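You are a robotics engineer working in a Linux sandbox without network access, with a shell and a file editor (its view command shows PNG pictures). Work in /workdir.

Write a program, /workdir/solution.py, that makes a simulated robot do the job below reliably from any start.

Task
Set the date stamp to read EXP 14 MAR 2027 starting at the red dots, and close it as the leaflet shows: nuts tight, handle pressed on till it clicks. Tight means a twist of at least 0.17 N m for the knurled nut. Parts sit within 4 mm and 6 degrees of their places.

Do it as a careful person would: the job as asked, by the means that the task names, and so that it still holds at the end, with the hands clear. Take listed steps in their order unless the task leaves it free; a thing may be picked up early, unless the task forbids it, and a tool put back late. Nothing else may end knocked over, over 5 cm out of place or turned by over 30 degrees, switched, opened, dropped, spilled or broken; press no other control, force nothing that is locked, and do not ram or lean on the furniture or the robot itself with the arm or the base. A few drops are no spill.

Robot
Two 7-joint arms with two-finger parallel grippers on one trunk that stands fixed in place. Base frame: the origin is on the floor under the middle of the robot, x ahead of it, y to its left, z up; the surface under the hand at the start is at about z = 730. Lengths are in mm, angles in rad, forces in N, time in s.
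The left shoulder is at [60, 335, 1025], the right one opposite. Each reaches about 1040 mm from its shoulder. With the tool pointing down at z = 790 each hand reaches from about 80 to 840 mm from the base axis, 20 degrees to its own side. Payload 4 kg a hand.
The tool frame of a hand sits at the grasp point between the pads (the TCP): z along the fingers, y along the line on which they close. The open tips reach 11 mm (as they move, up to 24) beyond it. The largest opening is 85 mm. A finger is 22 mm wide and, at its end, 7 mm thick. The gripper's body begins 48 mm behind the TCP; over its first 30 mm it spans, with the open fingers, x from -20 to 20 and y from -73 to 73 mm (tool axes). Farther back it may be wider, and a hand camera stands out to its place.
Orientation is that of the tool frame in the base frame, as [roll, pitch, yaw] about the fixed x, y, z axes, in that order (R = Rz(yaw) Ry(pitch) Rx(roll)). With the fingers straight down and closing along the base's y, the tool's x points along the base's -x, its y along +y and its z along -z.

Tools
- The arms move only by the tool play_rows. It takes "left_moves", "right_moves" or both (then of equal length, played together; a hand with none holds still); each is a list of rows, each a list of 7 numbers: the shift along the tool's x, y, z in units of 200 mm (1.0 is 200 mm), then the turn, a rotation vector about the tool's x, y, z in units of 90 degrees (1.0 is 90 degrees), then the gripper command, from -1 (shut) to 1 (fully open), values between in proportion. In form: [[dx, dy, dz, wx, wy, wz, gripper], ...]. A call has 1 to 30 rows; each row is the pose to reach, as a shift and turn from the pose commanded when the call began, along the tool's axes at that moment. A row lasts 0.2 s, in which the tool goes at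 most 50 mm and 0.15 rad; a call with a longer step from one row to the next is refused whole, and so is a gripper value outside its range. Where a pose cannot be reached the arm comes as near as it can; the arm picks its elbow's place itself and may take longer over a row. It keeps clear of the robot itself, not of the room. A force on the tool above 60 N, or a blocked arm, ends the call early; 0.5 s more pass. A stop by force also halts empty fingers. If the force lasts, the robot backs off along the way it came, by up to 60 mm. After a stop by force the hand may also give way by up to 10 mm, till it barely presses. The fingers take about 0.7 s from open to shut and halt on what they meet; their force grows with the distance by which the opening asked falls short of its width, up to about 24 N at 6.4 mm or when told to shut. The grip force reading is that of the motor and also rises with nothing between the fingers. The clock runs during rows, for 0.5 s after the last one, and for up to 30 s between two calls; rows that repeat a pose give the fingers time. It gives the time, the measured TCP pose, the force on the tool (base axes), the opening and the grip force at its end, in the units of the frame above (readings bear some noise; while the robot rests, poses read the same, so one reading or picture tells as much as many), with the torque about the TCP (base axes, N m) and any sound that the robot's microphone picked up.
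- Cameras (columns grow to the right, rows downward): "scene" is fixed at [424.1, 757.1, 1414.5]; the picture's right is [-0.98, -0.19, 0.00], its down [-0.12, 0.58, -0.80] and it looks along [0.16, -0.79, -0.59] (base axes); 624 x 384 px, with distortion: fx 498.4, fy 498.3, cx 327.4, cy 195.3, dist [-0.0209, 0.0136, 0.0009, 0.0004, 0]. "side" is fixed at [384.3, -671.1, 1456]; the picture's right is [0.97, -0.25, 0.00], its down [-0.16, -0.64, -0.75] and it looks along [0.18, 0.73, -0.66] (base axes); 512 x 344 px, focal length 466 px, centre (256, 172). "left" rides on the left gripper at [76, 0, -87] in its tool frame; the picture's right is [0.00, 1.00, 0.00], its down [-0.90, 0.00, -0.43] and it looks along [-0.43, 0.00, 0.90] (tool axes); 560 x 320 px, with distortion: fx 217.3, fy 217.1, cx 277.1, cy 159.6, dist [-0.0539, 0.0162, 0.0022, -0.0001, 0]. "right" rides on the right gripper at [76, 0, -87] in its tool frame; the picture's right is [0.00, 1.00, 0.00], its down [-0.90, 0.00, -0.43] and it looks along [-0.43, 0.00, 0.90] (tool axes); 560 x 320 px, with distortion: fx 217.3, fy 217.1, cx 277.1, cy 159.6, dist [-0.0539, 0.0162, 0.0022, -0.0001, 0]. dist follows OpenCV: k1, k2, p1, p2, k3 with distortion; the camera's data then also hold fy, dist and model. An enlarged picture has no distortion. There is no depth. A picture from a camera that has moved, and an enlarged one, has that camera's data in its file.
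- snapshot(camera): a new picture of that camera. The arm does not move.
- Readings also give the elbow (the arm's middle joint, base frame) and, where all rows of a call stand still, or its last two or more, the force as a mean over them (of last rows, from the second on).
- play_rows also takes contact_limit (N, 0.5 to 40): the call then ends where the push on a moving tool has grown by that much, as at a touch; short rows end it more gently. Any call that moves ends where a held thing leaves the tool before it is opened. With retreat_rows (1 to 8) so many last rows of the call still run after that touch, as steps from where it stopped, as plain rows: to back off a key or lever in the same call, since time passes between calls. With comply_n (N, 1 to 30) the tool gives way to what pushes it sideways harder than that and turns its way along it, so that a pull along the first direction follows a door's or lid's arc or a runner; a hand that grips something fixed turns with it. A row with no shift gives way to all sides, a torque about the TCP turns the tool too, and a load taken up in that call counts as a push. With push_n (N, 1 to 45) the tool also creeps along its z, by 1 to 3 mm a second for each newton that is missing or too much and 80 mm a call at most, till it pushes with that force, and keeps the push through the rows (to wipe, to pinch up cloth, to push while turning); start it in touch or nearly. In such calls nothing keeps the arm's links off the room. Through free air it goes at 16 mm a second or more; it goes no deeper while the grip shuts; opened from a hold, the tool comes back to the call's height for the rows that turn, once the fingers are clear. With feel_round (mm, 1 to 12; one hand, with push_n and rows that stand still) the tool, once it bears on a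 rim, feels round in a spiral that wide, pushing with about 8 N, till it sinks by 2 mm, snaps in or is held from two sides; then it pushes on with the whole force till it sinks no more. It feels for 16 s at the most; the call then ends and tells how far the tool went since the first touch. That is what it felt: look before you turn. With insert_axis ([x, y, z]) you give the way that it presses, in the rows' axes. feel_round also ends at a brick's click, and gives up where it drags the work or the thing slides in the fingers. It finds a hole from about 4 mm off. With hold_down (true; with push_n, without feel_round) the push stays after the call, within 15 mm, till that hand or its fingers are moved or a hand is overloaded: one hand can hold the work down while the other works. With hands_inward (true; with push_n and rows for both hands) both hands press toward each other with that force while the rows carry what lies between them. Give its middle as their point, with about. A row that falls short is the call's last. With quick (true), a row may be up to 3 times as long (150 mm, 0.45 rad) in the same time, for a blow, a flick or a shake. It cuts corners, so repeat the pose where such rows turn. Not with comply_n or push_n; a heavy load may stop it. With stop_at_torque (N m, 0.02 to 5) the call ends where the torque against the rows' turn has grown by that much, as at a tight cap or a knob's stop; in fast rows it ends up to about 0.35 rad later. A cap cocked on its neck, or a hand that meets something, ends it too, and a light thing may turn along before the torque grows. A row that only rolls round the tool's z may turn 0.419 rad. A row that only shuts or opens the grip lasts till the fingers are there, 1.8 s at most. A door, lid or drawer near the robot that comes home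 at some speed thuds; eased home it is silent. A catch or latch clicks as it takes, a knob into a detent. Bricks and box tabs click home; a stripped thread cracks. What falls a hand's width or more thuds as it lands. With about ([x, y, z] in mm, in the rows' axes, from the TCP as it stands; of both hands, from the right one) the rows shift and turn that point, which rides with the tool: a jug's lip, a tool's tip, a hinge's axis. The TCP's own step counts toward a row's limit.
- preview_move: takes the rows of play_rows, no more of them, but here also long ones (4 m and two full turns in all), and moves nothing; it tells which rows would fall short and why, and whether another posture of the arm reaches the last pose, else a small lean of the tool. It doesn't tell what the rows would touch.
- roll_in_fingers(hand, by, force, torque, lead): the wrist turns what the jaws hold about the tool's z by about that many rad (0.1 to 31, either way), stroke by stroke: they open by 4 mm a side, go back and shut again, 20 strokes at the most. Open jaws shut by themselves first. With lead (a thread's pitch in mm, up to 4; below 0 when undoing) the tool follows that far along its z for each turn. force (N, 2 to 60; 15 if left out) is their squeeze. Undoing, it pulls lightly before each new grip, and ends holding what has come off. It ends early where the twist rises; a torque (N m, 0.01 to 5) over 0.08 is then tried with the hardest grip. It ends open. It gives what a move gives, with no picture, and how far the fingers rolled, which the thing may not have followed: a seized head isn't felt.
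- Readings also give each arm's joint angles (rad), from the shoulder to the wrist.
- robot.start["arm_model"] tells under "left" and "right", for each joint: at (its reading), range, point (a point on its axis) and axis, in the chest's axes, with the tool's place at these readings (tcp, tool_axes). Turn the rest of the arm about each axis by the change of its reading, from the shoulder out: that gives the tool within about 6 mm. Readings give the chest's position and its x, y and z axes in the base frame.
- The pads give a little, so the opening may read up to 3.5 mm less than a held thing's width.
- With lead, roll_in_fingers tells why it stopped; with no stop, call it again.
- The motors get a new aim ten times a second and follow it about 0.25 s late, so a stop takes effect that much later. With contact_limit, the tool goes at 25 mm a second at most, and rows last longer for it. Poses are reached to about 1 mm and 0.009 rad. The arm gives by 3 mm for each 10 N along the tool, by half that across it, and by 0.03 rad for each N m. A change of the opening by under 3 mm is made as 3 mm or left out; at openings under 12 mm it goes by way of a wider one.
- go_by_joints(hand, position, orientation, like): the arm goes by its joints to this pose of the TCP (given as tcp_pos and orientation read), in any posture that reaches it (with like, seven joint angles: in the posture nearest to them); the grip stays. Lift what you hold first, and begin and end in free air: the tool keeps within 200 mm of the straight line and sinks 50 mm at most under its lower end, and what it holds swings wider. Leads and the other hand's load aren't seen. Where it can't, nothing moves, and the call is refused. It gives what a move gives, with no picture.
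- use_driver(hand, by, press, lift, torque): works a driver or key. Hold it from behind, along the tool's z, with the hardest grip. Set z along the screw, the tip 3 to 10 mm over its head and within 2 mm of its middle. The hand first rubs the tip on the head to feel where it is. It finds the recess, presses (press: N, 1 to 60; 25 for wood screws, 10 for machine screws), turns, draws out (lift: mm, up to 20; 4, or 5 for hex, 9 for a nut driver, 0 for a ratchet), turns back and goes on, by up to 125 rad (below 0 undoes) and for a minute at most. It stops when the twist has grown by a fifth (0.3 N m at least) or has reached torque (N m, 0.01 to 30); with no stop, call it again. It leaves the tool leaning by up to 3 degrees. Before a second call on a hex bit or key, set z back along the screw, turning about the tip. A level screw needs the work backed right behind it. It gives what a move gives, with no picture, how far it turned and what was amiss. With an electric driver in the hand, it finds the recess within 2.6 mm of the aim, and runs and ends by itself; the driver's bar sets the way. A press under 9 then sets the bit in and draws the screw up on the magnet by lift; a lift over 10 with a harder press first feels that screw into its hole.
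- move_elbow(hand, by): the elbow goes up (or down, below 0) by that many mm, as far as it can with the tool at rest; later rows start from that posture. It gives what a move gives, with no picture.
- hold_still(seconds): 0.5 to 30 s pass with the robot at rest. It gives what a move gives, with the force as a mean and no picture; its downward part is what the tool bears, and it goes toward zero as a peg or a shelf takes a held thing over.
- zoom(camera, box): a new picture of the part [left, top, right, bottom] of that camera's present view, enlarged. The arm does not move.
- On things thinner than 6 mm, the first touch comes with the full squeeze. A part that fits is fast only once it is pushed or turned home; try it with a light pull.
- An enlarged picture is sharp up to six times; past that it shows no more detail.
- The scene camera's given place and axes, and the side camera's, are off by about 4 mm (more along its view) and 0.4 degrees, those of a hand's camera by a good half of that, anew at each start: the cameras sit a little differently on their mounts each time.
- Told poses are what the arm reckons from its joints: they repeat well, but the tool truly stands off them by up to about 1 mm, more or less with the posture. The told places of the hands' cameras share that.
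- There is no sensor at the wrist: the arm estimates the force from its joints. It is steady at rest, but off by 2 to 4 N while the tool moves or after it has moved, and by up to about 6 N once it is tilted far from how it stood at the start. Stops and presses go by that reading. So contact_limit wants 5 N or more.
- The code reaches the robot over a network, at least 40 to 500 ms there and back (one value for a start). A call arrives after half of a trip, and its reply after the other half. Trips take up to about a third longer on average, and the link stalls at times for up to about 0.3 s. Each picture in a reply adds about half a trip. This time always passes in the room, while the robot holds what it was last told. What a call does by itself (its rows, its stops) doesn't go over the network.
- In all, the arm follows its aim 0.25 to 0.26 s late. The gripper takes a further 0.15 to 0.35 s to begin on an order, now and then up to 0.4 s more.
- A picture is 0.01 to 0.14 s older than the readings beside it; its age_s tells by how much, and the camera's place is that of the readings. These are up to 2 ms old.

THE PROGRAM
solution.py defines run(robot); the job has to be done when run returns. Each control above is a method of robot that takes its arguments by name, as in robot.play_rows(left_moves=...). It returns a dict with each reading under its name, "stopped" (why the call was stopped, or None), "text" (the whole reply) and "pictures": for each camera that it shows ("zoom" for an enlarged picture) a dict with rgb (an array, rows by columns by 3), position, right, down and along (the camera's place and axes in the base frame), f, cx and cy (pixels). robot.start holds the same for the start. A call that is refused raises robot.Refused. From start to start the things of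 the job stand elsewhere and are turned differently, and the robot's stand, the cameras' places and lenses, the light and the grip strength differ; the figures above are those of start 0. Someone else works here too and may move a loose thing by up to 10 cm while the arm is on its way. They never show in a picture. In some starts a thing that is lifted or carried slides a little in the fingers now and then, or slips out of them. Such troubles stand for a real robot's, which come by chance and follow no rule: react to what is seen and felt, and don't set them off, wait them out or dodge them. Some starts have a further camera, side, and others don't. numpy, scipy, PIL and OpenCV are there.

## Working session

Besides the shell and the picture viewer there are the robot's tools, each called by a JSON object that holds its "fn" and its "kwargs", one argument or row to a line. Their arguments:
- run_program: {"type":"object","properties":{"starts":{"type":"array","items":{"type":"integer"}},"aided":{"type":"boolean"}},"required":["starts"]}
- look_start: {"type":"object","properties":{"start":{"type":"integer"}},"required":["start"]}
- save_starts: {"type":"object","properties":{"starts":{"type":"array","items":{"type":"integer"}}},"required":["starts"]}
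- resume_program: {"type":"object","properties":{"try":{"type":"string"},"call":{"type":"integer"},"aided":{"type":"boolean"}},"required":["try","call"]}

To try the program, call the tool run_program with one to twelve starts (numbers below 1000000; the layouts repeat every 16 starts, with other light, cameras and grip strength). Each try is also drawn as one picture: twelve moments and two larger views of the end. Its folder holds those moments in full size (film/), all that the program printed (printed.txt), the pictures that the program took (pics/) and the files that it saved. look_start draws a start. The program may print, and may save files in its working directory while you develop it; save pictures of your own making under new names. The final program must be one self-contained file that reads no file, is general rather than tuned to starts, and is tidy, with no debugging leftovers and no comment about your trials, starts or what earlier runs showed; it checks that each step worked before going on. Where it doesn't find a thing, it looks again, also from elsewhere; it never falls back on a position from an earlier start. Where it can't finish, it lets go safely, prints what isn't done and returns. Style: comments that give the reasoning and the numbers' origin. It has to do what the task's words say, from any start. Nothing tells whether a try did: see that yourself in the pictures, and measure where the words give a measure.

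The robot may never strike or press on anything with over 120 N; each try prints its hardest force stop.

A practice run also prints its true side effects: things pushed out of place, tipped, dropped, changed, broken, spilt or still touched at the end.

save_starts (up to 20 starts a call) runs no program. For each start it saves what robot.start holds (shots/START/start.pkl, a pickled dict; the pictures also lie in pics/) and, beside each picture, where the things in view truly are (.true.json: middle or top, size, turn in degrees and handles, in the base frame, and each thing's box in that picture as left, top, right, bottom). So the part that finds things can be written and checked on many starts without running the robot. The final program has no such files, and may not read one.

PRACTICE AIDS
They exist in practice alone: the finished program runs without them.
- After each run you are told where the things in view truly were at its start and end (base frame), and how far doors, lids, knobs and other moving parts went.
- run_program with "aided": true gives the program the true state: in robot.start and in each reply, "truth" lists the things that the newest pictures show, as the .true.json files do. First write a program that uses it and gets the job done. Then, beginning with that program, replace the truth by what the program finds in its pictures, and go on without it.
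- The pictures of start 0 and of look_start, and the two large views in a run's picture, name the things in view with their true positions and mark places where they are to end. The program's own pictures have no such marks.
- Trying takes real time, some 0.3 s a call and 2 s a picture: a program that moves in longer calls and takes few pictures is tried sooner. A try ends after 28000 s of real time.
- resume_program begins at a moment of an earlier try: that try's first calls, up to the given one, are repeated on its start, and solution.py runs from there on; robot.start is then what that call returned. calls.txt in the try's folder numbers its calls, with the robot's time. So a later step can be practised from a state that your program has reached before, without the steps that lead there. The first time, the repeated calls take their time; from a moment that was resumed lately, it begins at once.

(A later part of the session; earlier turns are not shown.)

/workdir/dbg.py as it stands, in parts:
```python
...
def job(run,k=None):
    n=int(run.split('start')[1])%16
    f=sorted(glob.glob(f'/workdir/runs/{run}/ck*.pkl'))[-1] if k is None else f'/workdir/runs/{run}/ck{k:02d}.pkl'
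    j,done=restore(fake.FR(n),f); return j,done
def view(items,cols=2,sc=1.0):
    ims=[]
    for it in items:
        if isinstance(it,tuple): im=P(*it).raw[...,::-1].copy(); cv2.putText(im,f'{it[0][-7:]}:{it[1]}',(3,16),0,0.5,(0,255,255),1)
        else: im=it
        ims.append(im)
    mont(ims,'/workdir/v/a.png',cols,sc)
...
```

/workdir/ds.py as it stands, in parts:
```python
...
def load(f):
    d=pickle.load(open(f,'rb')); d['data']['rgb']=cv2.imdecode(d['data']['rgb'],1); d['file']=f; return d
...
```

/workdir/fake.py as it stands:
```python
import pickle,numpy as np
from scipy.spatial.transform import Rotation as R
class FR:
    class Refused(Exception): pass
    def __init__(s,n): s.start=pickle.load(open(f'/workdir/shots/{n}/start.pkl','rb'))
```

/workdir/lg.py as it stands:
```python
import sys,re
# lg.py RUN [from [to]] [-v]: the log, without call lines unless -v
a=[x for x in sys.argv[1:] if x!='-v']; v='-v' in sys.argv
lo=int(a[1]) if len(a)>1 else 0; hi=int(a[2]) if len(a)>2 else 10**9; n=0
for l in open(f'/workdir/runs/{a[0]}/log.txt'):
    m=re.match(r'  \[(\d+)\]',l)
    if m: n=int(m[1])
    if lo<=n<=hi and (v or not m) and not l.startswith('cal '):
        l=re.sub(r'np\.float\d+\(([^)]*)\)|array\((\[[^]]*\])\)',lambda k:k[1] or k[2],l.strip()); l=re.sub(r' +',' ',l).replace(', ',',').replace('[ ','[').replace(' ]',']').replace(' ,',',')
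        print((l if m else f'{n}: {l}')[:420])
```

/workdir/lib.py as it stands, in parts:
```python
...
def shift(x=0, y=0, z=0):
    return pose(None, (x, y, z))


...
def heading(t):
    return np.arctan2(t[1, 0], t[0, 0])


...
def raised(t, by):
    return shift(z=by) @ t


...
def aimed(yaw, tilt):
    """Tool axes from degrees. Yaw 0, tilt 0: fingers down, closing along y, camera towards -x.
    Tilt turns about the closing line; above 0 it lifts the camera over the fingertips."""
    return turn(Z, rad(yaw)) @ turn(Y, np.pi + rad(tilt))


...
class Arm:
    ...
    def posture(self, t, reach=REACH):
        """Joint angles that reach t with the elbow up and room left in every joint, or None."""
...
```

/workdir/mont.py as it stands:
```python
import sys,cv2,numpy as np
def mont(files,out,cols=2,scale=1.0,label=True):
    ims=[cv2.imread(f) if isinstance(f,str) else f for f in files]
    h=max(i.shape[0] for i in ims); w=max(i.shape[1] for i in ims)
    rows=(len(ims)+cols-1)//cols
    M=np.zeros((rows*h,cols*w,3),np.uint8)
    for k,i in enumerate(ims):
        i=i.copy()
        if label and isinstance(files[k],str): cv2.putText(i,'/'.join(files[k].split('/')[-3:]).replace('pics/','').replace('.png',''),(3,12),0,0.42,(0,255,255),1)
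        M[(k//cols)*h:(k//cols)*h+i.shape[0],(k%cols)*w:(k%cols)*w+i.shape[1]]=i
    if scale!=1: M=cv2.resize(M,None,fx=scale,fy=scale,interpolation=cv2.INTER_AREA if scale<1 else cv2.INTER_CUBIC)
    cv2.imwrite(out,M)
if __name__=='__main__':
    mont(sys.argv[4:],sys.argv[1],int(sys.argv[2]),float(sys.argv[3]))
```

{"fn": "run_program", "kwargs": {
  "starts": [48,49,50,51,52,53,56,57,58,60,61,62]
}}

```text
start 48: the program ran to its end; ended at 1783 s after 668 calls; force stops 0; side effects: none; picture: runs/025_start48/film.png
truly, at the start (base frame, mm): expiry type block middle [659.0, -268.0, 758.0], turned -38.0 degrees; figure one type block middle [650.0, -100.0, 758.0], turned -10.0 degrees; figure four type block middle [553.0, -260.0, 758.0], turned 112.0 degrees; march type block middle [508.0, -7.0, 758.0], turned -164.0 degrees; figure two type block middle [707.0, -149.0, 758.0], turned -24.0 degrees; figure zero type block middle [497.0, 248.0, 758.0], turned 35.0 degrees; figure two type block middle [631.0, 81.0, 758.0], turned 61.0 degrees; figure seven type block middle [750.0, 313.0, 758.0], turned -7.0 degrees; brass wedge middle [665.0, 285.0, 756.0], turned 176.0 degrees; clear back plate middle [772.0, 55.0, 755.0], turned 102.0 degrees; knurled nut middle [794.0, 320.0, 748.0], turned 83.0 degrees; knurled nut middle [797.0, 214.0, 748.0], turned -61.0 degrees; stamp handle middle [757.0, -116.0, 757.0], turned 86.0 degrees; figure three type block middle [645.0, -215.0, 758.0], turned -90.0 degrees; may type block middle [555.0, -140.0, 758.0], turned -95.0 degrees; orange t-shirt middle [760.0, -428.0, 752.0], its own corners (two of the hem, then the upper outer ends) [[783.0, -479.0, 733.0], [754.0, -424.0, 732.0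], [822.0, -396.0, 731.0], [645.0, -472.0, 731.0]], the middle of its top edge [725.0, -383.0, 732.0], 22% lying open
truly, at the end (base frame, mm): expiry type block middle [695.0, 89.0, 760.0], turned -90.0 degrees; figure one type block middle [694.0, 68.0, 760.0], turned -90.0 degrees; figure four type block middle [694.0, 54.0, 760.0], turned -90.0 degrees; march type block middle [695.0, 32.0, 760.0], turned -90.0 degrees; figure two type block middle [696.0, -17.0, 760.0], turned -90.0 degrees; figure zero type block middle [696.0, -3.0, 760.0], turned -90.0 degrees; figure two type block middle [695.0, 11.0, 760.0], turned -90.0 degrees; figure seven type block middle [696.0, -31.0, 760.0], turned -90.0 degrees; brass wedge middle [696.0, -45.0, 763.0], turned 90.0 degrees; clear back plate middle [696.0, 25.0, 790.0], turned 90.0 degrees; knurled nut middle [696.0, -69.0, 793.0], turned 23.0 degrees; knurled nut middle [695.0, 119.0, 794.0], turned -61.0 degrees; stamp handle middle [696.0, 25.0, 822.0], turned -142.0 degrees
The stamp is set to EXP 14 MAR 2027 and closed.

start 49: the program ran to its end; ended at 753 s after 433 calls; force stops 0; side effects: stamp type4 on the floor; picture: runs/025_start49/film.png
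truly, at the start (base frame, mm): expiry type block middle [622.0, -56.0, 758.0], turned -158.0 degrees; figure one type block middle [623.0, 222.0, 758.0], turned 58.0 degrees; figure four type block middle [782.0, 224.0, 758.0], turned -84.0 degrees; march type block middle [571.0, 200.0, 758.0], turned -47.0 degrees; figure two type block middle [742.0, -30.0, 758.0], turned -9.0 degrees; figure zero type block middle [607.0, 23.0, 758.0], turned -148.0 degrees; figure two type block middle [613.0, 74.0, 758.0], turned 50.0 degrees; figure seven type block middle [559.0, 280.0, 758.0], turned 32.0 degrees; brass wedge middle [511.0, 125.0, 756.0], turned 118.0 degrees; clear back plate middle [790.0, 75.0, 755.0], turned -90.0 degrees; knurled nut middle [709.0, 316.0, 748.0], turned -179.0 degrees; knurled nut middle [745.0, 245.0, 748.0], turned -90.0 degrees; stamp handle middle [703.0, -163.0, 757.0], turned -149.0 degrees; may type block middle [555.0, -90.0, 758.0], turned -95.0 degrees; figure five type block middle [565.0, 110.0, 758.0], turned -87.0 degrees; figure three type block middle [645.0, -165.0, 758.0], turned -90.0 degrees
truly, at the end (base frame, mm): expiry type block middle [695.0, 139.0, 760.0], turned -90.0 degrees; figure one type block middle [695.0, 118.0, 760.0], turned -90.0 degrees; figure four type block middle [695.0, 104.0, 760.0], turned -90.0 degrees; march type block middle [694.0, 83.0, 760.0], turned -90.0 degrees; figure two type block middle [371.0, 310.0, 7.0], turned 83.0 degrees; figure zero type block middle [694.0, 47.0, 760.0], turned -90.0 degrees; figure two type block middle [694.0, 61.0, 760.0], turned -90.0 degrees; figure seven type block middle [559.0, 280.0, 758.0], turned 32.0 degrees; brass wedge middle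 [511.0, 125.0, 756.0], turned 118.0 degrees; clear back plate middle [790.0, 75.0, 755.0], turned -90.0 degrees; knurled nut middle [709.0, 316.0, 748.0], turned -179.0 degrees; knurled nut middle [745.0, 245.0, 748.0], turned -90.0 degrees; stamp handle middle [703.0, -163.0, 757.0], turned -149.0 degrees
Setback: the 0 left the fingers.
Setback: the 2 left the fingers.
Stopped: no 2 was found. Not done: the block 2, the block 7, the wedge, the plate, the first nut, the second nut, tightening the nuts, the handle.

start 50: the program ran to its end; ended at 1516 s after 585 calls; force stops 0; side effects: none; picture: runs/025_start50/film.png
truly, at the start (base frame, mm): expiry type block middle [513.0, -263.0, 758.0], turned -21.0 degrees; figure one type block middle [625.0, 120.0, 758.0], turned -44.0 degrees; figure four type block middle [607.0, -106.0, 758.0], turned 66.0 degrees; march type block middle [507.0, 66.0, 758.0], turned 164.0 degrees; figure two type block middle [629.0, 78.0, 758.0], turned -68.0 degrees; figure zero type block middle [508.0, -100.0, 758.0], turned -172.0 degrees; figure two type block middle [720.0, 337.0, 745.0], turned -90.0 degrees; figure seven type block middle [794.0, 208.0, 758.0], turned 53.0 degrees; brass wedge middle [496.0, -219.0, 756.0], turned -155.0 degrees; clear back plate middle [749.0, 11.0, 755.0], turned -86.0 degrees; knurled nut middle [807.0, 272.0, 748.0], turned 15.0 degrees; knurled nut middle [716.0, 197.0, 748.0], turned -115.0 degrees; stamp handle middle [714.0, -143.0, 757.0], turned 77.0 degrees; may type block middle [555.0, -140.0, 758.0], turned -95.0 degrees; figure three type block middle [645.0, -215.0, 758.0], turned -90.0 degrees; figure five type block middle [565.0, 60.0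, 758.0], turned -87.0 degrees
truly, at the end (base frame, mm): expiry type block middle [696.0, 88.0, 760.0], turned -90.0 degrees; figure one type block middle [696.0, 67.0, 760.0], turned -90.0 degrees; figure four type block middle [696.0, 53.0, 760.0], turned -90.0 degrees; march type block middle [696.0, 32.0, 760.0], turned -90.0 degrees; figure two type block middle [695.0, 11.0, 760.0], turned -90.0 degrees; figure zero type block middle [696.0, -3.0, 760.0], turned -91.0 degrees; figure two type block middle [695.0, -17.0, 760.0], turned -90.0 degrees; figure seven type block middle [696.0, -31.0, 760.0], turned -90.0 degrees; brass wedge middle [696.0, -45.0, 763.0], turned -90.0 degrees; clear back plate middle [696.0, 25.0, 790.0], turned -90.0 degrees; knurled nut middle [696.0, -70.0, 793.0], turned -91.0 degrees; knurled nut middle [696.0, 118.0, 794.0], turned 51.0 degrees; stamp handle middle [696.0, 25.0, 822.0], turned 95.0 degrees
Setback: the 2 is not where it was.
Setback: the plate has moved.
The stamp is set to EXP 14 MAR 2027 and closed.

start 51: the program ran to its end; ended at 1343 s after 481 calls; force stops 0; side effects: none; picture: runs/025_start51/film.png
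truly, at the start (base frame, mm): expiry type block middle [729.0, 51.0, 758.0], turned 104.0 degrees; figure one type block middle [282.0, -59.0, 758.0], turned 49.0 degrees; figure four type block middle [437.0, -98.0, 758.0], turned -46.0 degrees; march type block middle [327.0, -146.0, 758.0], turned -154.0 degrees; figure two type block middle [696.0, -10.0, 758.0], turned -46.0 degrees; figure zero type block middle [633.0, -17.0, 758.0], turned 145.0 degrees; figure two type block middle [437.0, 32.0, 758.0], turned 137.0 degrees; figure seven type block middle [608.0, -140.0, 758.0], turned -121.0 degrees; brass wedge middle [640.0, -82.0, 756.0], turned -54.0 degrees; clear back plate middle [598.0, 123.0, 755.0], turned 171.0 degrees; knurled nut middle [327.0, 168.0, 748.0], turned 86.0 degrees; knurled nut middle [397.0, 56.0, 748.0], turned 75.0 degrees; stamp handle middle [755.0, 144.0, 757.0], turned 87.0 degrees; leaflet middle [575.0, 284.0, 875.0], turned 0.0 degrees; figure five type block middle [540.0, -85.0, 758.0], turned 3.0 degrees; stamp frame middle [575.0, 45.0, 772.0], turned 0.0 degrees
truly, at the end (base frame, mm): expiry type block middle [510.0, 46.0, 760.0], turned 0.0 degrees; figure one type block middle [531.0, 45.0, 760.0], turned 0.0 degrees; figure four type block middle [545.0, 45.0, 760.0], turned 0.0 degrees; march type block middle [567.0, 45.0, 760.0], turned 0.0 degrees; figure two type block middle [588.0, 44.0, 760.0], turned 0.0 degrees; figure zero type block middle [602.0, 45.0, 760.0], turned 0.0 degrees; figure two type block middle [616.0, 45.0, 760.0], turned 0.0 degrees; figure seven type block middle [630.0, 45.0, 760.0], turned 0.0 degrees; brass wedge middle [645.0, 45.0, 763.0], turned 180.0 degrees;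 clear back plate middle [575.0, 45.0, 790.0], turned 179.0 degrees; knurled nut middle [668.0, 45.0, 793.0], turned 36.0 degrees; knurled nut middle [480.0, 46.0, 794.0], turned 106.0 degrees; stamp handle middle [575.0, 45.0, 822.0], turned 55.0 degrees; leaflet middle [575.0, 284.0, 875.0], turned 0.0 degrees; door lever middle [-12.0, 572.0, 1021.0], turned to -0.0 degrees (shut 0.0, open 40.0)
truly, parts that move: door lever turns from 0 (shut) to 40 (open) degrees: -0 at the start, -0 to -0 on the way, -0 at the end
The stamp is set to EXP 14 MAR 2027 and closed.

start 52: the program ran to its end; ended at 1988 s after 625 calls; force stops 0; side effects: none; picture: runs/025_start52/film.png
truly, at the start (base frame, mm): expiry type block middle [793.0, -115.0, 758.0], turned -163.0 degrees; figure one type block middle [298.0, -142.0, 758.0], turned -145.0 degrees; figure four type block middle [505.0, -85.0, 758.0], turned 70.0 degrees; march type block middle [449.0, -126.0, 758.0], turned 177.0 degrees; figure two type block middle [763.0, 48.0, 758.0], turned -112.0 degrees; figure zero type block middle [668.0, 90.0, 758.0], turned 123.0 degrees; figure two type block middle [632.0, -46.0, 758.0], turned 81.0 degrees; figure seven type block middle [333.0, 48.0, 758.0], turned -88.0 degrees; brass wedge middle [739.0, -137.0, 756.0], turned -171.0 degrees; clear back plate middle [575.0, 140.0, 755.0], turned 0.0 degrees; knurled nut middle [314.0, 191.0, 748.0], turned 148.0 degrees; knurled nut middle [411.0, 60.0, 748.0], turned 68.0 degrees; stamp handle middle [738.0, 100.0, 757.0], turned -151.0 degrees; leaflet middle [575.0, 284.0, 875.0], turned 0.0 degrees; figure five type block middle [540.0, -85.0, 758.0], turned 3.0 degrees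; green work board middle [575.0, 120.0, 740.0], turned 0.0 degrees
truly, at the end (base frame, mm): expiry type block middle [511.0, 46.0, 760.0], turned 0.0 degrees; figure one type block middle [532.0, 46.0, 760.0], turned 0.0 degrees; figure four type block middle [546.0, 45.0, 760.0], turned 0.0 degrees; march type block middle [567.0, 45.0, 760.0], turned 0.0 degrees; figure two type block middle [617.0, 45.0, 760.0], turned 0.0 degrees; figure zero type block middle [603.0, 45.0, 760.0], turned 0.0 degrees; figure two type block middle [589.0, 45.0, 760.0], turned 0.0 degrees; figure seven type block middle [632.0, 45.0, 760.0], turned 0.0 degrees; brass wedge middle [646.0, 44.0, 763.0], turned 0.0 degrees; clear back plate middle [575.0, 46.0, 790.0], turned 0.0 degrees; knurled nut middle [669.0, 45.0, 793.0], turned 25.0 degrees; knurled nut middle [481.0, 46.0, 794.0], turned 86.0 degrees; stamp handle middle [575.0, 46.0, 822.0], turned -129.0 degrees; leaflet middle [575.0, 284.0, 875.0], turned 0.0 degrees; door lever middle [-12.0, 572.0, 1021.0], turned to -0.0 degrees (shut 0.0, open 40.0)
truly, parts that move: door lever turns from 0 (shut) to 40 (open) degrees: -0 at the start, -0 to -0 on the way, -0 at the end
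Setback: the MAR does not go into its place.
Setback: a nut cannot be turned: it turns too hard, or the strokes slip, at about 0.39 N m.
The stamp is set to EXP 14 MAR 2027 and closed.

start 53: the program ran to its end; ended at 1414 s after 537 calls; force stops 0; side effects: none; picture: runs/025_start53/film.png
truly, at the start (base frame, mm): expiry type block middle [605.0, 16.0, 758.0], turned -95.0 degrees; figure one type block middle [717.0, 120.0, 758.0], turned 144.0 degrees; figure four type block middle [651.0, -42.0, 758.0], turned -161.0 degrees; march type block middle [608.0, 208.0, 758.0], turned 74.0 degrees; figure two type block middle [498.0, -310.0, 758.0], turned -131.0 degrees; figure zero type block middle [715.0, -179.0, 758.0], turned -107.0 degrees; figure two type block middle [628.0, 67.0, 758.0], turned 89.0 degrees; figure seven type block middle [512.0, -15.0, 758.0], turned 167.0 degrees; brass wedge middle [497.0, -266.0, 756.0], turned 54.0 degrees; clear back plate middle [790.0, -25.0, 755.0], turned -90.0 degrees; knurled nut middle [725.0, 274.0, 748.0], turned 64.0 degrees; knurled nut middle [736.0, 173.0, 748.0], turned 25.0 degrees; stamp handle middle [711.0, -239.0, 757.0], turned 56.0 degrees; may type block middle [555.0, -190.0, 758.0], turned -95.0 degrees; figure five type block middle [565.0, 10.0, 758.0], turned -87.0 degrees; figure three type block middle [645.0, -265.0, 758.0], turned -90.0 degrees
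truly, at the end (base frame, mm): expiry type block middle [695.0, 39.0, 760.0], turned -90.0 degrees; figure one type block middle [695.0, 18.0, 760.0], turned -90.0 degrees; figure four type block middle [694.0, 4.0, 760.0], turned -90.0 degrees; march type block middle [694.0, -17.0, 760.0], turned -90.0 degrees; figure two type block middle [695.0, -66.0, 760.0], turned -90.0 degrees; figure zero type block middle [695.0, -52.0, 760.0], turned -90.0 degrees; figure two type block middle [694.0, -38.0, 760.0], turned -90.0 degrees; figure seven type block middle [694.0, -80.0, 760.0], turned -90.0 degrees; brass wedge middle [694.0, -95.0, 763.0], turned 90.0 degrees; clear back plate middle [695.0, -25.0, 790.0], turned -91.0 degrees; knurled nut middle [694.0, -118.0, 793.0], turned -7.0 degrees; knurled nut middle [695.0, 70.0, 794.0], turned 25.0 degrees; stamp handle middle [695.0, -25.0, 822.0], turned 65.0 degrees
Setback: the plate has slid in the fingers.
The stamp is set to EXP 14 MAR 2027 and closed.

start 56: the program ran to its end; ended at 1615 s after 568 calls; force stops 0; side effects: none; picture: runs/025_start56/film.png
truly, at the start (base frame, mm): expiry type block middle [625.0, -116.0, 758.0], turned 45.0 degrees; figure one type block middle [503.0, 197.0, 758.0], turned 144.0 degrees; figure four type block middle [702.0, -368.0, 737.0], turned -123.0 degrees; march type block middle [792.0, 161.0, 758.0], turned 97.0 degrees; figure two type block middle [718.0, -305.0, 758.0], turned -119.0 degrees; figure zero type block middle [515.0, -165.0, 758.0], turned 154.0 degrees; figure two type block middle [498.0, 255.0, 758.0], turned -114.0 degrees; figure seven type block middle [580.0, 189.0, 758.0], turned 20.0 degrees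; brass wedge middle [582.0, 69.0, 756.0], turned 156.0 degrees; clear back plate middle [790.0, -25.0, 755.0], turned -90.0 degrees; knurled nut middle [781.0, 260.0, 748.0], turned 176.0 degrees; knurled nut middle [727.0, 180.0, 748.0], turned -132.0 degrees; stamp handle middle [757.0, -255.0, 757.0], turned -28.0 degrees; may type block middle [555.0, -190.0, 758.0], turned -95.0 degrees; figure three type block middle [645.0, -265.0, 758.0], turned -90.0 degrees; figure five type block middle [565.0, 10.0, 758.0], turned -87.0 degrees
truly, at the end (base frame, mm): expiry type block middle [695.0, 38.0, 760.0], turned -90.0 degrees; figure one type block middle [695.0, 17.0, 760.0], turned -90.0 degrees; figure four type block middle [695.0, 3.0, 760.0], turned -90.0 degrees; march type block middle [695.0, -18.0, 760.0], turned -90.0 degrees; figure two type block middle [695.0, -39.0, 760.0], turned -90.0 degrees; figure zero type block middle [695.0, -53.0, 760.0], turned -90.0 degrees; figure two type block middle [695.0, -67.0, 760.0], turned -87.0 degrees; figure seven type block middle [696.0, -82.0, 760.0], turned -89.0 degrees; brass wedge middle [695.0, -96.0, 763.0], turned -90.0 degrees; clear back plate middle [696.0, -26.0, 790.0], turned -90.0 degrees; knurled nut middle [696.0, -119.0, 793.0], turned -55.0 degrees; knurled nut middle [695.0, 69.0, 794.0], turned -132.0 degrees; stamp handle middle [757.0, -255.0, 757.0], turned -28.0 degrees
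Setback: the MAR does not go into its place.
Setback: the nut left the fingers.
Stopped: a nut does not come tight. Not done: tightening the nuts, the handle.

start 57: the program ran to its end; ended at 1566 s after 595 calls; force stops 0; side effects: none; picture: runs/025_start57/film.png
truly, at the start (base frame, mm): expiry type block middle [651.0, -209.0, 758.0], turned 25.0 degrees; figure one type block middle [574.0, 73.0, 758.0], turned -59.0 degrees; figure four type block middle [711.0, -189.0, 758.0], turned 6.0 degrees; march type block middle [633.0, 217.0, 758.0], turned -165.0 degrees; figure two type block middle [526.0, -201.0, 758.0], turned -42.0 degrees; figure zero type block middle [537.0, -7.0, 758.0], turned -63.0 degrees; figure two type block middle [707.0, 229.0, 758.0], turned 100.0 degrees; figure seven type block middle [585.0, 342.0, 758.0], turned 79.0 degrees; brass wedge middle [728.0, -126.0, 756.0], turned -178.0 degrees; clear back plate middle [774.0, 75.0, 755.0], turned -89.0 degrees; knurled nut middle [727.0, 361.0, 748.0], turned 153.0 degrees; knurled nut middle [718.0, 300.0, 748.0], turned -120.0 degrees; stamp handle middle [779.0, -140.0, 757.0], turned -132.0 degrees; figure five type block middle [565.0, 110.0, 758.0], turned -87.0 degrees; may type block middle [555.0, -90.0, 758.0], turned -95.0 degrees; figure three type block middle [645.0, -165.0, 758.0], turned -90.0 degrees
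truly, at the end (base frame, mm): expiry type block middle [696.0, 138.0, 760.0], turned -90.0 degrees; figure one type block middle [696.0, 117.0, 760.0], turned -90.0 degrees; figure four type block middle [696.0, 103.0, 760.0], turned -90.0 degrees; march type block middle [696.0, 82.0, 760.0], turned -90.0 degrees; figure two type block middle [695.0, 33.0, 760.0], turned -90.0 degrees; figure zero type block middle [695.0, 47.0, 760.0], turned -90.0 degrees; figure two type block middle [695.0, 61.0, 760.0], turned -90.0 degrees; figure seven type block middle [695.0, 19.0, 760.0], turned -90.0 degrees; brass wedge middle [695.0, 4.0, 763.0], turned -90.0 degrees; clear back plate middle [696.0, 74.0, 790.0], turned -90.0 degrees; knurled nut middle [695.0, -20.0, 793.0], turned 92.0 degrees; knurled nut middle [696.0, 168.0, 794.0], turned -103.0 degrees; stamp handle middle [696.0, 74.0, 822.0], turned 8.0 degrees
Setback: the handle is not between the pads as it should be.
Setback: the handle is not between the pads as it should be.
Setback: the handle is not between the pads as it should be.
The stamp is set to EXP 14 MAR 2027 and closed.

start 58: the program ran to its end; ended at 1403 s after 581 calls; force stops 0; side effects: none; picture: runs/025_start58/film.png
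truly, at the start (base frame, mm): expiry type block middle [607.0, -300.0, 746.0], turned 66.0 degrees; figure one type block middle [635.0, 311.0, 758.0], turned 81.0 degrees; figure four type block middle [605.0, -164.0, 758.0], turned -162.0 degrees; march type block middle [597.0, 178.0, 758.0], turned 130.0 degrees; figure two type block middle [632.0, 37.0, 758.0], turned 111.0 degrees; figure zero type block middle [503.0, -111.0, 758.0], turned -144.0 degrees; figure two type block middle [634.0, 107.0, 758.0], turned 123.0 degrees; figure seven type block middle [752.0, 147.0, 758.0], turned 104.0 degrees; brass wedge middle [565.0, -87.0, 756.0], turned -82.0 degrees; clear back plate middle [799.0, 80.0, 755.0], turned 89.0 degrees; knurled nut middle [817.0, 270.0, 748.0], turned 147.0 degrees; knurled nut middle [713.0, 219.0, 748.0], turned -17.0 degrees; stamp handle middle [739.0, -137.0, 757.0], turned -156.0 degrees; figure five type block middle [565.0, 60.0, 758.0], turned -87.0 degrees; may type block middle [555.0, -140.0, 758.0], turned -95.0 degrees; stamp frame middle [695.0, 25.0, 772.0], turned -90.0 degrees
truly, at the end (base frame, mm): expiry type block middle [695.0, 88.0, 760.0], turned -90.0 degrees; figure one type block middle [695.0, 67.0, 760.0], turned -90.0 degrees; figure four type block middle [695.0, 53.0, 760.0], turned -90.0 degrees; march type block middle [695.0, 32.0, 760.0], turned -90.0 degrees; figure two type block middle [695.0, 11.0, 760.0], turned -90.0 degrees; figure zero type block middle [695.0, -3.0, 760.0], turned -91.0 degrees; figure two type block middle [695.0, -17.0, 760.0], turned -90.0 degrees; figure seven type block middle [695.0, -31.0, 760.0], turned -90.0 degrees; brass wedge middle [694.0,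 -46.0, 763.0], turned -90.0 degrees; clear back plate middle [696.0, 24.0, 790.0], turned 89.0 degrees; knurled nut middle [695.0, -69.0, 793.0], turned 35.0 degrees; knurled nut middle [696.0, 119.0, 794.0], turned 106.0 degrees; stamp handle middle [696.0, 24.0, 822.0], turned 141.0 degrees
The stamp is set to EXP 14 MAR 2027 and closed.

start 60: the program ran to its end; ended at 1445 s after 548 calls; force stops 0; side effects: none; picture: runs/025_start60/film.png
truly, at the start (base frame, mm): expiry type block middle [669.0, -75.0, 758.0], turned -38.0 degrees; figure one type block middle [347.0, -9.0, 758.0], turned 160.0 degrees; figure four type block middle [465.0, 12.0, 758.0], turned -79.0 degrees; march type block middle [651.0, -124.0, 758.0], turned -137.0 degrees; figure two type block middle [884.0, 68.0, 758.0], turned -46.0 degrees; figure zero type block middle [512.0, -175.0, 758.0], turned -35.0 degrees; figure two type block middle [445.0, 88.0, 758.0], turned -31.0 degrees; figure seven type block middle [373.0, -118.0, 758.0], turned 34.0 degrees; brass wedge middle [834.0, -100.0, 756.0], turned 155.0 degrees; clear back plate middle [625.0, 90.0, 755.0], turned 0.0 degrees; knurled nut middle [367.0, 120.0, 748.0], turned -59.0 degrees; knurled nut middle [394.0, 47.0, 748.0], turned -175.0 degrees; stamp handle middle [853.0, 24.0, 757.0], turned 159.0 degrees; leaflet middle [625.0, 234.0, 875.0], turned 0.0 degrees; figure five type block middle [590.0, -135.0, 758.0], turned 3.0 degrees; green work board middle [625.0, 70.0, 740.0], turned 0.0 degrees
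truly, at the end (base frame, mm): expiry type block middle [562.0, -5.0, 760.0], turned 0.0 degrees; figure one type block middle [583.0, -5.0, 760.0], turned 0.0 degrees; figure four type block middle [597.0, -6.0, 760.0], turned 0.0 degrees; march type block middle [618.0, -5.0, 760.0], turned 0.0 degrees; figure two type block middle [667.0, -6.0, 760.0], turned 0.0 degrees; figure zero type block middle [653.0, -6.0, 760.0], turned 0.0 degrees; figure two type block middle [639.0, -6.0, 760.0], turned 0.0 degrees; figure seven type block middle [681.0, -6.0, 760.0], turned 0.0 degrees; brass wedge middle [695.0, -6.0, 763.0], turned 0.0 degrees; clear back plate middle [626.0, -5.0, 790.0], turned 0.0 degrees; knurled nut middle [720.0, -6.0, 793.0], turned -86.0 degrees; knurled nut middle [532.0, -5.0, 794.0], turned -180.0 degrees; stamp handle middle [626.0, -5.0, 822.0], turned 23.0 degrees; door lever middle [39.0, 522.0, 1021.0], turned to -0.0 degrees (shut 0.0, open 40.0)
truly, parts that move: door lever turns from 0 (shut) to 40 (open) degrees: -0 at the start, -0 to -0 on the way, -0 at the end
Setback: the EXP has moved.
The stamp is set to EXP 14 MAR 2027 and closed.

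start 61: the program ran to its end; ended at 1390 s after 573 calls; force stops 0; side effects: none; picture: runs/025_start61/film.png
truly, at the start (base frame, mm): expiry type block middle [597.0, 27.0, 758.0], turned 9.0 degrees; figure one type block middle [724.0, 136.0, 758.0], turned -80.0 degrees; figure four type block middle [542.0, -133.0, 758.0], turned 76.0 degrees; march type block middle [707.0, 175.0, 758.0], turned 100.0 degrees; figure two type block middle [692.0, -259.0, 758.0], turned -99.0 degrees; figure zero type block middle [511.0, -222.0, 758.0], turned 174.0 degrees; figure two type block middle [567.0, -53.0, 758.0], turned 37.0 degrees; figure seven type block middle [632.0, -180.0, 758.0], turned -110.0 degrees; brass wedge middle [569.0, 119.0, 756.0], turned 168.0 degrees; clear back plate middle [799.0, -266.0, 755.0], turned -89.0 degrees; knurled nut middle [761.0, 177.0, 748.0], turned 133.0 degrees; knurled nut middle [788.0, 96.0, 748.0], turned 110.0 degrees; stamp handle middle [738.0, -299.0, 757.0], turned 156.0 degrees; may type block middle [555.0, -290.0, 758.0], turned -95.0 degrees; figure five type block middle [565.0, -90.0, 758.0], turned -87.0 degrees; figure three type block middle [645.0, -365.0, 758.0], turned -90.0 degrees
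truly, at the end (base frame, mm): expiry type block middle [695.0, -60.0, 760.0], turned -90.0 degrees; figure one type block middle [695.0, -81.0, 760.0], turned -90.0 degrees; figure four type block middle [695.0, -95.0, 760.0], turned -90.0 degrees; march type block middle [695.0, -116.0, 760.0], turned -90.0 degrees; figure two type block middle [695.0, -137.0, 760.0], turned -91.0 degrees; figure zero type block middle [695.0, -151.0, 760.0], turned -91.0 degrees; figure two type block middle [695.0, -165.0, 760.0], turned -90.0 degrees; figure seven type block middle [696.0, -179.0, 760.0], turned -90.0 degrees; brass wedge middle [695.0, -195.0, 763.0], turned -90.0 degrees; clear back plate middle [696.0, -124.0, 790.0], turned -91.0 degrees; knurled nut middle [695.0, -218.0, 793.0], turned 34.0 degrees; knurled nut middle [696.0, -30.0, 794.0], turned -160.0 degrees; stamp handle middle [696.0, -124.0, 822.0], turned 174.0 degrees
The stamp is set to EXP 14 MAR 2027 and closed.

start 62: the program ran to its end; ended at 235 s after 115 calls; force stops 0; side effects: none; picture: runs/025_start62/film.png
truly, at the start (base frame, mm): expiry type block middle [787.0, -149.0, 758.0], turned -12.0 degrees; figure one type block middle [682.0, 273.0, 758.0], turned -5.0 degrees; figure four type block middle [499.0, 10.0, 758.0], turned 113.0 degrees; march type block middle [637.0, 39.0, 758.0], turned -27.0 degrees; figure two type block middle [562.0, 77.0, 758.0], turned -21.0 degrees; figure zero type block middle [504.0, 223.0, 758.0], turned -23.0 degrees; figure two type block middle [741.0, 158.0, 758.0], turned -122.0 degrees; figure seven type block middle [711.0, 354.0, 758.0], turned 29.0 degrees; brass wedge middle [712.0, -206.0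, 756.0], turned -129.0 degrees; clear back plate middle [790.0, 75.0, 755.0], turned -90.0 degrees; knurled nut middle [727.0, 261.0, 748.0], turned -20.0 degrees; knurled nut middle [743.0, 212.0, 748.0], turned -155.0 degrees; stamp handle middle [724.0, -161.0, 757.0], turned -53.0 degrees; figure five type block middle [565.0, 110.0, 758.0], turned -87.0 degrees; may type block middle [555.0, -90.0, 758.0], turned -95.0 degrees; stamp frame middle [695.0, 75.0, 772.0], turned -90.0 degrees
truly, at the end (base frame, mm): expiry type block middle [695.0, 135.0, 760.0], turned -90.0 degrees; figure one type block middle [682.0, 273.0, 758.0], turned -5.0 degrees; figure four type block middle [499.0, 10.0, 758.0], turned 113.0 degrees; march type block middle [649.0, 101.0, 758.0], turned -31.0 degrees; figure two type block middle [562.0, 77.0, 758.0], turned -21.0 degrees; figure zero type block middle [504.0, 223.0, 758.0], turned -23.0 degrees; figure two type block middle [741.0, 158.0, 758.0], turned -122.0 degrees; figure seven type block middle [711.0, 354.0, 758.0], turned 29.0 degrees; brass wedge middle [712.0, -206.0, 756.0], turned -129.0 degrees; clear back plate middle [790.0, 75.0, 755.0], turned -90.0 degrees; knurled nut middle [727.0, 261.0, 748.0], turned -20.0 degrees; knurled nut middle [743.0, 212.0, 748.0], turned -155.0 degrees; stamp handle middle [724.0, -161.0, 757.0], turned -53.0 degrees
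Stopped: the 1's place is out of reach. Not done: the block 1, the block 4, the block MAR, the block 2, the block 0, the block 2, the block 7, the wedge, the plate, the first nut, the second nut, tightening the nuts, the handle.
```

```bash
cd /workdir; python3 lg.py 025_start62 30 | cut -c1-300; echo; python3 lg.py 025_start49 | grep -n "" | sed -n '/pick 2/,$p' | grep -v "stock" | tail -22 | cut -c1-200
```

```text
41: frame right [696.24 73.98 761.61] -89.96 0.8481862964621585 [1.89 0.92 3.06 0.37 3.63 0.68]
72: stock EXP[788,-151,760]/0:0.95 3[646,-166,760]/0:0.94 MAY[556,-92,760]/0:0.96 2[563,76,760]/0:0.97 4[501,9,760]/0:0.96 MAR[650,99,760]/0:0.97 2[743,157,760]/0:0.95 0[506,222,760]/0:0.99 5[567,109,760]/0:0.96 1[683,272,760]/0:0.95 7[710,354,760]/0:0.99 handle[725,-162,759]/84:0.81 wedge[714,-206,
72: == done 0 at call 72
74: stock EXP[786,-149,760]/0:0.99 wedge[715,-202,757]/0:0.72
74: pick EXP right [786.2 -148.6 759.9] [781.7 -147.7 788.5] [168. 10.] 38.0 [-4.6 0. 28.6] 1.0
78: seen ([1.61,-0.42,0.],-0.1,0.99)
81: seen ([-0.4,0.01,0.],0.02,0.98)
84: put [596.3 -6.1 759.9] [90. 10.]
86: held ([-0.1,1.14,0.],[0.,0.,0.],0.97)
92: stock EXP[595,-7,760]/0:0.99 2[563,75,760]/0:0.99 tipped block[565,101,750]/90:0.21
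92: pick EXP left [595.4 -7.2 759.9] [595.4 -7.2 788.9] [90. 0.] 38.0 [-0. 0. 29.] 1.0
96: seen ([-1.04,2.43,0.],0.03,0.99)
99: seen ([0.18,0.43,0.],-0.08,0.99)
104: held ([-0.68,0.49,0.],[0.,0.,0.],0.95)
105: local [-1.38 1.07 0.] 0.74
110: seat [0.05 0.28 2.4] [3.5 0. 0.]
111: slid [0.85 0.28 2.4]
114: check ([2.56,-0.37,0.],0.99)
114: == done 1 at call 114

62:209: pick 0 left [607.1 23.1 759.5] [602.5 20.2 788.5] [32. 0.] 38.0 [5.5 0. 29.] 0.58
63:212: seen ([0.56,0.04,0.],0.1,0.99)
64:215: seen ([0.35,0.23,0.],0.42,0.99)
65:220: MISSED the 0 left the fingers
68:230: pick 0 left [646.8 27.8 759.5] [643.8 23.3 788.5] [57. 0.] 38.0 [5.5 0. 29.] 0.58
69:233: seen ([0.65,0.29,0.],0.15,0.99)
70:236: seen ([-0.02,0.27,0.],-0.07,0.99)
71:242: held ([-0.63,0.01,0.],[0.,0.,0.],0.98)
72:243: local [0.77 0.44 0.] 0.78
73:248: seat [-0.12 0.29 0.4] [3.5 0. 0.]
74:249: slid [-1.22 -0.41 0.5]
75:252: check ([-0.21,-0.41,0.],0.99)
76:252: == done 6 at call 252
78:254: pick 2 left [742.1 -30. 759.5] [738.1 -29.4 785.1] [171. 10.] 38.0 [-4.1 0. 25.6] 1.0
79:257: seen ([-0.66,0.88,0.],-0.01,0.99)
80:260: seen ([-0.17,-0.14,0.],0.14,0.98)
81:263: put [554.1 -5.3 759.5] [90. 10.]
82:264: refused it found no way there; nothing moved
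83:264: refused it found no way there; nothing moved
84:265: refused it found no way there; nothing moved
85:266: refused it found no way there; nothing moved
86:270: MISSED the 2 left the fingers
```

```bash
cd /workdir && python3 lg.py 025_start56 | sed -n '/done 10/,$p' | grep -v stock | cut -c1-200
```

```text
456: == done 10 at call 456
458: pick nut left [726.9 179.4 749.3] [726.9 179.4 770.3] [-19. 0.] 40.0 [-0. 0. 21.] 0.9
462: seen ([0.36,-0.93,0.],0.0,0.86)
465: seen ([0.12,-0.3,0.],-0.0,0.95)
470: held ([-1.06,0.28,0.],[0.,0.,0.],0.96)
471: local [-0.77 -0.4 0.] 0.75
475: seat [0.03 1.37 6.41] [0. 0. 0.]
476: follow 6.4
480: over left (-94.0,0,30.5) 0
481: local [-0.92 -0.09 0.] 0.69
483: rolled -94.0 0.2 12.566 2.0
485: rolled -94.0 0.2 12.566 4.0
487: rolled -94.0 0.2 6.283 5.0
488: == done 11 at call 488
490: pick nut left [780.8 258.6 749.3] [775.3 258.5 770.3] [1. 0.] 40.0 [5.5 0. 21.] 0.79
493: seen ([0.49,-0.03,0.],-2.66,0.85)
496: seen ([0.45,-0.03,0.],-7.95,0.8)
499: put [554.6 -66.4 749.3] [-45. 0.]
500: MISSED the nut left the fingers
508: pick nut left [726.4 258.7 749.3] [726.4 258.7 770.3] [-13. 0.] 40.0 [-0. 0. 21.] 0.9
511: seen ([1.7,-0.56,0.],0.0,0.66)
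514: seen ([0.78,-0.23,0.],-2.72,0.64)
518: put [554.6 -66.4 749.3] [-45. 0.]
520: held ([0.97,0.69,-0.],[0.,0.,0.],0.46)
526: pick nut right [553.2 -66. 749.3] [553.2 -66. 770.3] [36. 0.] 40.0 [-0. 0. 21.] 0.9
530: seen ([1.62,1.44,0.],-0.0,0.65)
533: seen ([1.42,1.01,0.],-0.0,0.55)
539: held ([0.65,-0.14,-0.],[0.,0.,0.],0.47)
540: local [-0.91 0.19 0.] 0.7
544: seat [-0.29 0.34 16.5] [0. 0. 0.]
547: seat [0.51 0.8 0.4] [-0.6 1. 0.]
551: over right (94.0,0,30.5) 0
552: local [-1.01 -0.01 0.] 0.86
554: rolled 94.0 0.2 12.566 2.0
555: rolled 94.0 0.2 12.566 4.0
557: rolled 94.0 0.2 6.283 5.0
558: == done 12 at call 558
560: over right (94.0,0,30.5) 0
561: local [-0.34 -0.05 0.] 0.86
563: rolled 94.0 0.2 12.566 7.0
565: rolled 94.0 0.2 12.566 9.0
566: rolled 94.0 0.2 12.566 11.0
```

```bash
cd /workdir && python3 lg.py 025_start49 261 271 -v | cut -c1-170; grep -c refused runs/025*/log.txt | tr '\n' ' '; python3 - <<'EOF'
from dbg import *
view([('025_start56',n) for n in (493,496,511,514,520,533)],3,0.7)
EOF
```

```text
[261] 476.7 play_rows left p[737.2,-28.8,785.7] F[0.0,-1.9,1.0] T[0.24,-0.23,0.13] w22.1 g40.7
[262] picture left f617.5
[263] 478.7 play_rows left p[737.1,-28.3,834.9] F[0.1,1.0,0.3] T[-0.16,-0.05,-0.05] w22.1 g40.7
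263: put [554.1 -5.3 759.5] [90. 10.]
[264] 480.1 go_by_joints left p[719.3,-18.4,885.1] F[0.7,-1.5,-1.9] T[-0.05,-0.02,-0.05] w22.1 g40.9
264: refused it found no way there; nothing moved
264: refused it found no way there; nothing moved
[265] 481.4 go_by_joints left p[719.4,-18.8,885.3] F[0.9,-1.2,-1.6] T[-0.11,0.04,-0.03] w22.1 g40.8
265: refused it found no way there; nothing moved
[266] 482.9 go_by_joints left p[684.0,0.3,984.4] F[0.4,-0.5,-2.0] T[0.01,-0.13,-0.03] w22.1 g40.7
266: refused it found no way there; nothing moved
[267] 484.5 go_by_joints left p[720.1,-18.8,885.1] F[0.9,-0.8,-0.5] T[0.04,-0.08,-0.01] w22.1 g40.7
[268] 485.9 go_by_joints left p[683.6,-0.2,985.5] F[0.7,-1.2,-0.2] T[0.16,-0.02,-0.09] w22.1 g40.3
[269] 494.4 go_by_joints left p[370.0,400.2,1170.2] F[1.0,-1.6,-1.0] T[0.21,0.11,-0.13] w22.1 g41.0
[270] 501.3 go_by_joints left p[554.9,6.8,988.4] F[0.8,-1.0,-0.4] T[0.06,-0.17,-0.12] w0.0 g32.5 stopped (left hand): the held thing left the tool; the commanded pose is 
270: MISSED the 2 left the fingers
[271] 508.1 go_by_joints left p[511.1,28.6,998.6] F[-0.1,-1.5,-1.3] T[0.12,-0.14,0.05] w0.0 g32.7
runs/025_start48/log.txt:12 runs/025_start49/log.txt:4 runs/025_start50/log.txt:8 runs/025_start51/log.txt:0 runs/025_start52/log.txt:0 runs/025_start53/log.txt:3 runs/025_start56/log.txt:0 runs/025_start57/log.txt:0 runs/025_start58/log.txt:0 runs/025_start60/log.txt:0 runs/025_start61/log.txt:3 runs/025_start62/log.txt:0 
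```

View /workdir/v/a.png

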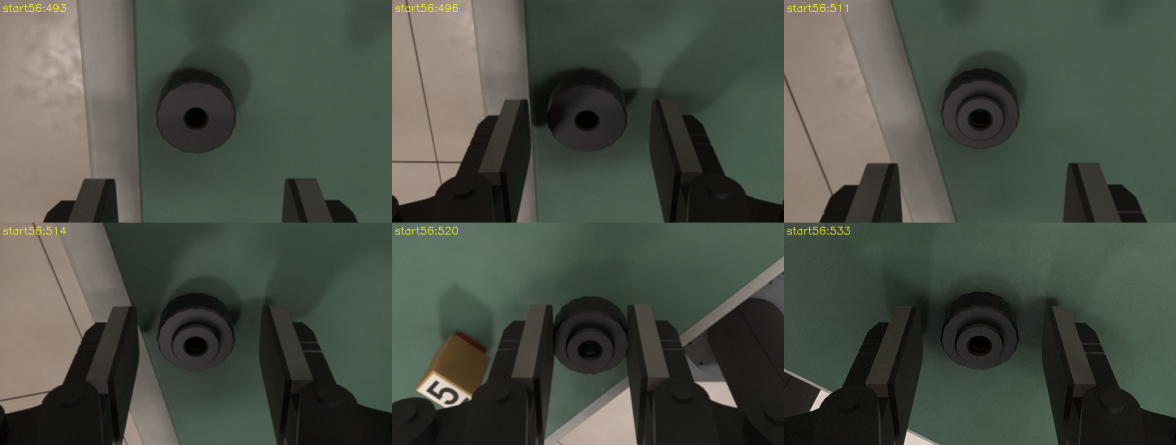

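```bash
cd /workdir && cat > /tmp/x.py <<'EOF'
import sys; sys.path.insert(0,'/workdir')
from dbg import *
import pickle
j,_=job('025_start49'); a=j.arms[0]
d=pickle.load(open('/workdir/runs/025_start49/p0262.pkl','rb')); t=d['tool']
print(a.limits.T)
print(a.posture(raised(t,50)), a.posture(shift(-18,10,100)@t))
for tilt in (10,-10):
    g=shift(554,-5,835)@aimed(90-180,tilt); print(np.degrees(heading(g)),a.posture(g))
EOF
python3 /tmp/x.py; for r in 48 50 53 61; do python3 lg.py 025_start$r -v | grep -B2 -A1 "refused" | grep -v "^--" | cut -c1-90 | head -14; echo; done; sed -n 264,266p runs/025_start49/calls.txt | cut -c1-400
```

```text
[[-3.05 -2.2  -3.05  0.03 -3.05 -2.04 -3.05]
 [ 3.05  2.2   3.05  2.53  3.05  2.04  3.05]]
[ 0.47  1.28 -0.3   0.34  0.36  1.38  2.73] [ 0.45  1.15 -0.3   0.48  0.35  1.38  2.71]
90.00000000000001 [ 0.54  0.97 -0.3   1.04  0.39  1.29 -2.43]
90.00000000000001 [ 0.36  0.84 -0.3   1.33  0.09  0.9  -2.18]
612: put [535.2 144.4 777.1] [150. 55.]
[613] 1672.8 go_by_joints right p[557.2,-43.4,979.0] F[-1.1,0.0,-0.1] T[-0.27,0.18,-0.06] 
613: refused it found no way there; nothing moved
[614] 1674.9 go_by_joints right p[557.6,-43.3,877.5] F[0.3,0.5,2.4] T[-0.46,0.28,0.19] w34
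[615] 1676.5 go_by_joints right p[556.7,-44.0,978.5] F[-0.6,1.2,-0.1] T[-0.44,0.14,0.06] w
[616] 1681.5 go_by_joints right p[370.3,-400.4,1170.6] F[-0.5,-0.4,0.9] T[-0.02,0.08,0.03]
616: refused it found no way there; nothing moved
616: put [535.2 144.4 777.1] [-60. 55.]
616: refused it found no way there; nothing moved
[617] 1683.7 go_by_joints right p[370.2,-400.4,1220.6] F[-0.7,-0.7,1.2] T[0.02,0.06,0.17] 
617: refused it found no way there; nothing moved
617: refused it found no way there; nothing moved
[618] 1685.4 go_by_joints right p[370.2,-400.4,1220.5] F[-0.8,-0.7,1.2] T[0.03,0.06,0.16] 
618: refused it found no way there; nothing moved

[88] picture left f601.8
[89] 185.6 play_rows left p[506.7,-260.8,838.8] F[-0.6,-0.4,0.7] T[0.03,0.14,-0.29] w22.0 
89: refused it found no way there; nothing moved
[90] 187.2 go_by_joints left p[506.6,-261.0,888.6] F[-1.1,-1.7,1.1] T[0.4,-0.07,0.09] w22.
90: refused it found no way there; nothing moved
90: refused it found no way there; nothing moved
[91] 188.6 go_by_joints left p[506.7,-261.0,889.0] F[-1.0,-1.4,1.1] T[0.37,-0.04,0.07] w22
91: refused it found no way there; nothing moved
[92] 190.3 go_by_joints left p[482.6,-228.6,989.7] F[-0.3,-0.6,0.0] T[0.12,0.05,-0.08] w22
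92: refused it found no way there; nothing moved
[93] 192.0 go_by_joints left p[506.3,-261.4,888.5] F[-0.3,0.1,0.1] T[-0.04,0.07,-0.11] w22
535: put [554.6 -15. 777.7] [-120. 55.]
[536] 1434.1 go_by_joints left p[684.6,-140.9,879.7] F[-0.6,0.1,-0.7] T[-0.12,-0.17,-0.33]
536: refused it found no way there; nothing moved

491: put [554.8 -65.6 777.8] [-135. 55.]
[492] 1334.8 go_by_joints left p[667.8,-221.8,878.7] F[1.2,-2.9,-0.7] T[0.31,0.0,0.14] w35
492: refused it found no way there; nothing moved
[493] 1336.2 go_by_joints left p[638.2,-195.2,978.1] F[0.4,-1.2,-1.6] T[0.14,-0.07,0.1] w3
493: refused it found no way there; nothing moved
[494] 1337.7 go_by_joints left p[668.3,-222.2,879.0] F[2.9,-2.0,-0.9] T[0.17,0.32,0.08] w3
[495] 1339.0 go_by_joints left p[638.9,-195.3,978.6] F[0.5,-0.8,-0.3] T[-0.04,0.02,0.08] w
[496] 1343.1 go_by_joints left p[369.3,400.6,1169.9] F[2.0,-2.1,-0.5] T[0.39,0.15,-0.09] w
496: refused it found no way there; nothing moved
496: put [554.8 -65.6 777.8] [60. 55.]

[176] 317.8 play_rows left p[707.9,167.5,841.9] F[-1.6,0.1,2.3] T[-0.14,-0.25,0.01] w22.0 
[177] 319.1 go_by_joints left p[688.4,172.5,892.1] F[1.5,-1.2,0.7] T[0.03,0.21,0.23] w22.0
177: refused it found no way there; nothing moved
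[178] 320.5 go_by_joints left p[649.3,182.9,992.4] F[1.6,1.1,1.2] T[-0.29,0.1,0.24] w22.0 
178: refused it found no way there; nothing moved
[179] 322.0 go_by_joints left p[688.9,172.9,891.6] F[0.5,0.1,2.4] T[-0.11,0.03,0.18] w22.0
[545] 1330.2 play_rows right p[540.5,-9.1,821.1] F[-0.6,0.3,-1.2] T[0.01,-0.32,-0.14] w23.
[546] 1333.5 go_by_joints right p[540.6,-8.8,971.3] F[1.0,0.8,-0.9] T[-0.13,-0.29,-0.05] w
546: refused it found no way there; nothing moved
[547] 1335.5 go_by_joints right p[540.2,-9.4,870.6] F[0.0,-0.7,0.5] T[0.13,-0.03,-0.05] w2

264 480.1 s go_by_joints
265 481.4 s go_by_joints
266 482.9 s go_by_joints
```

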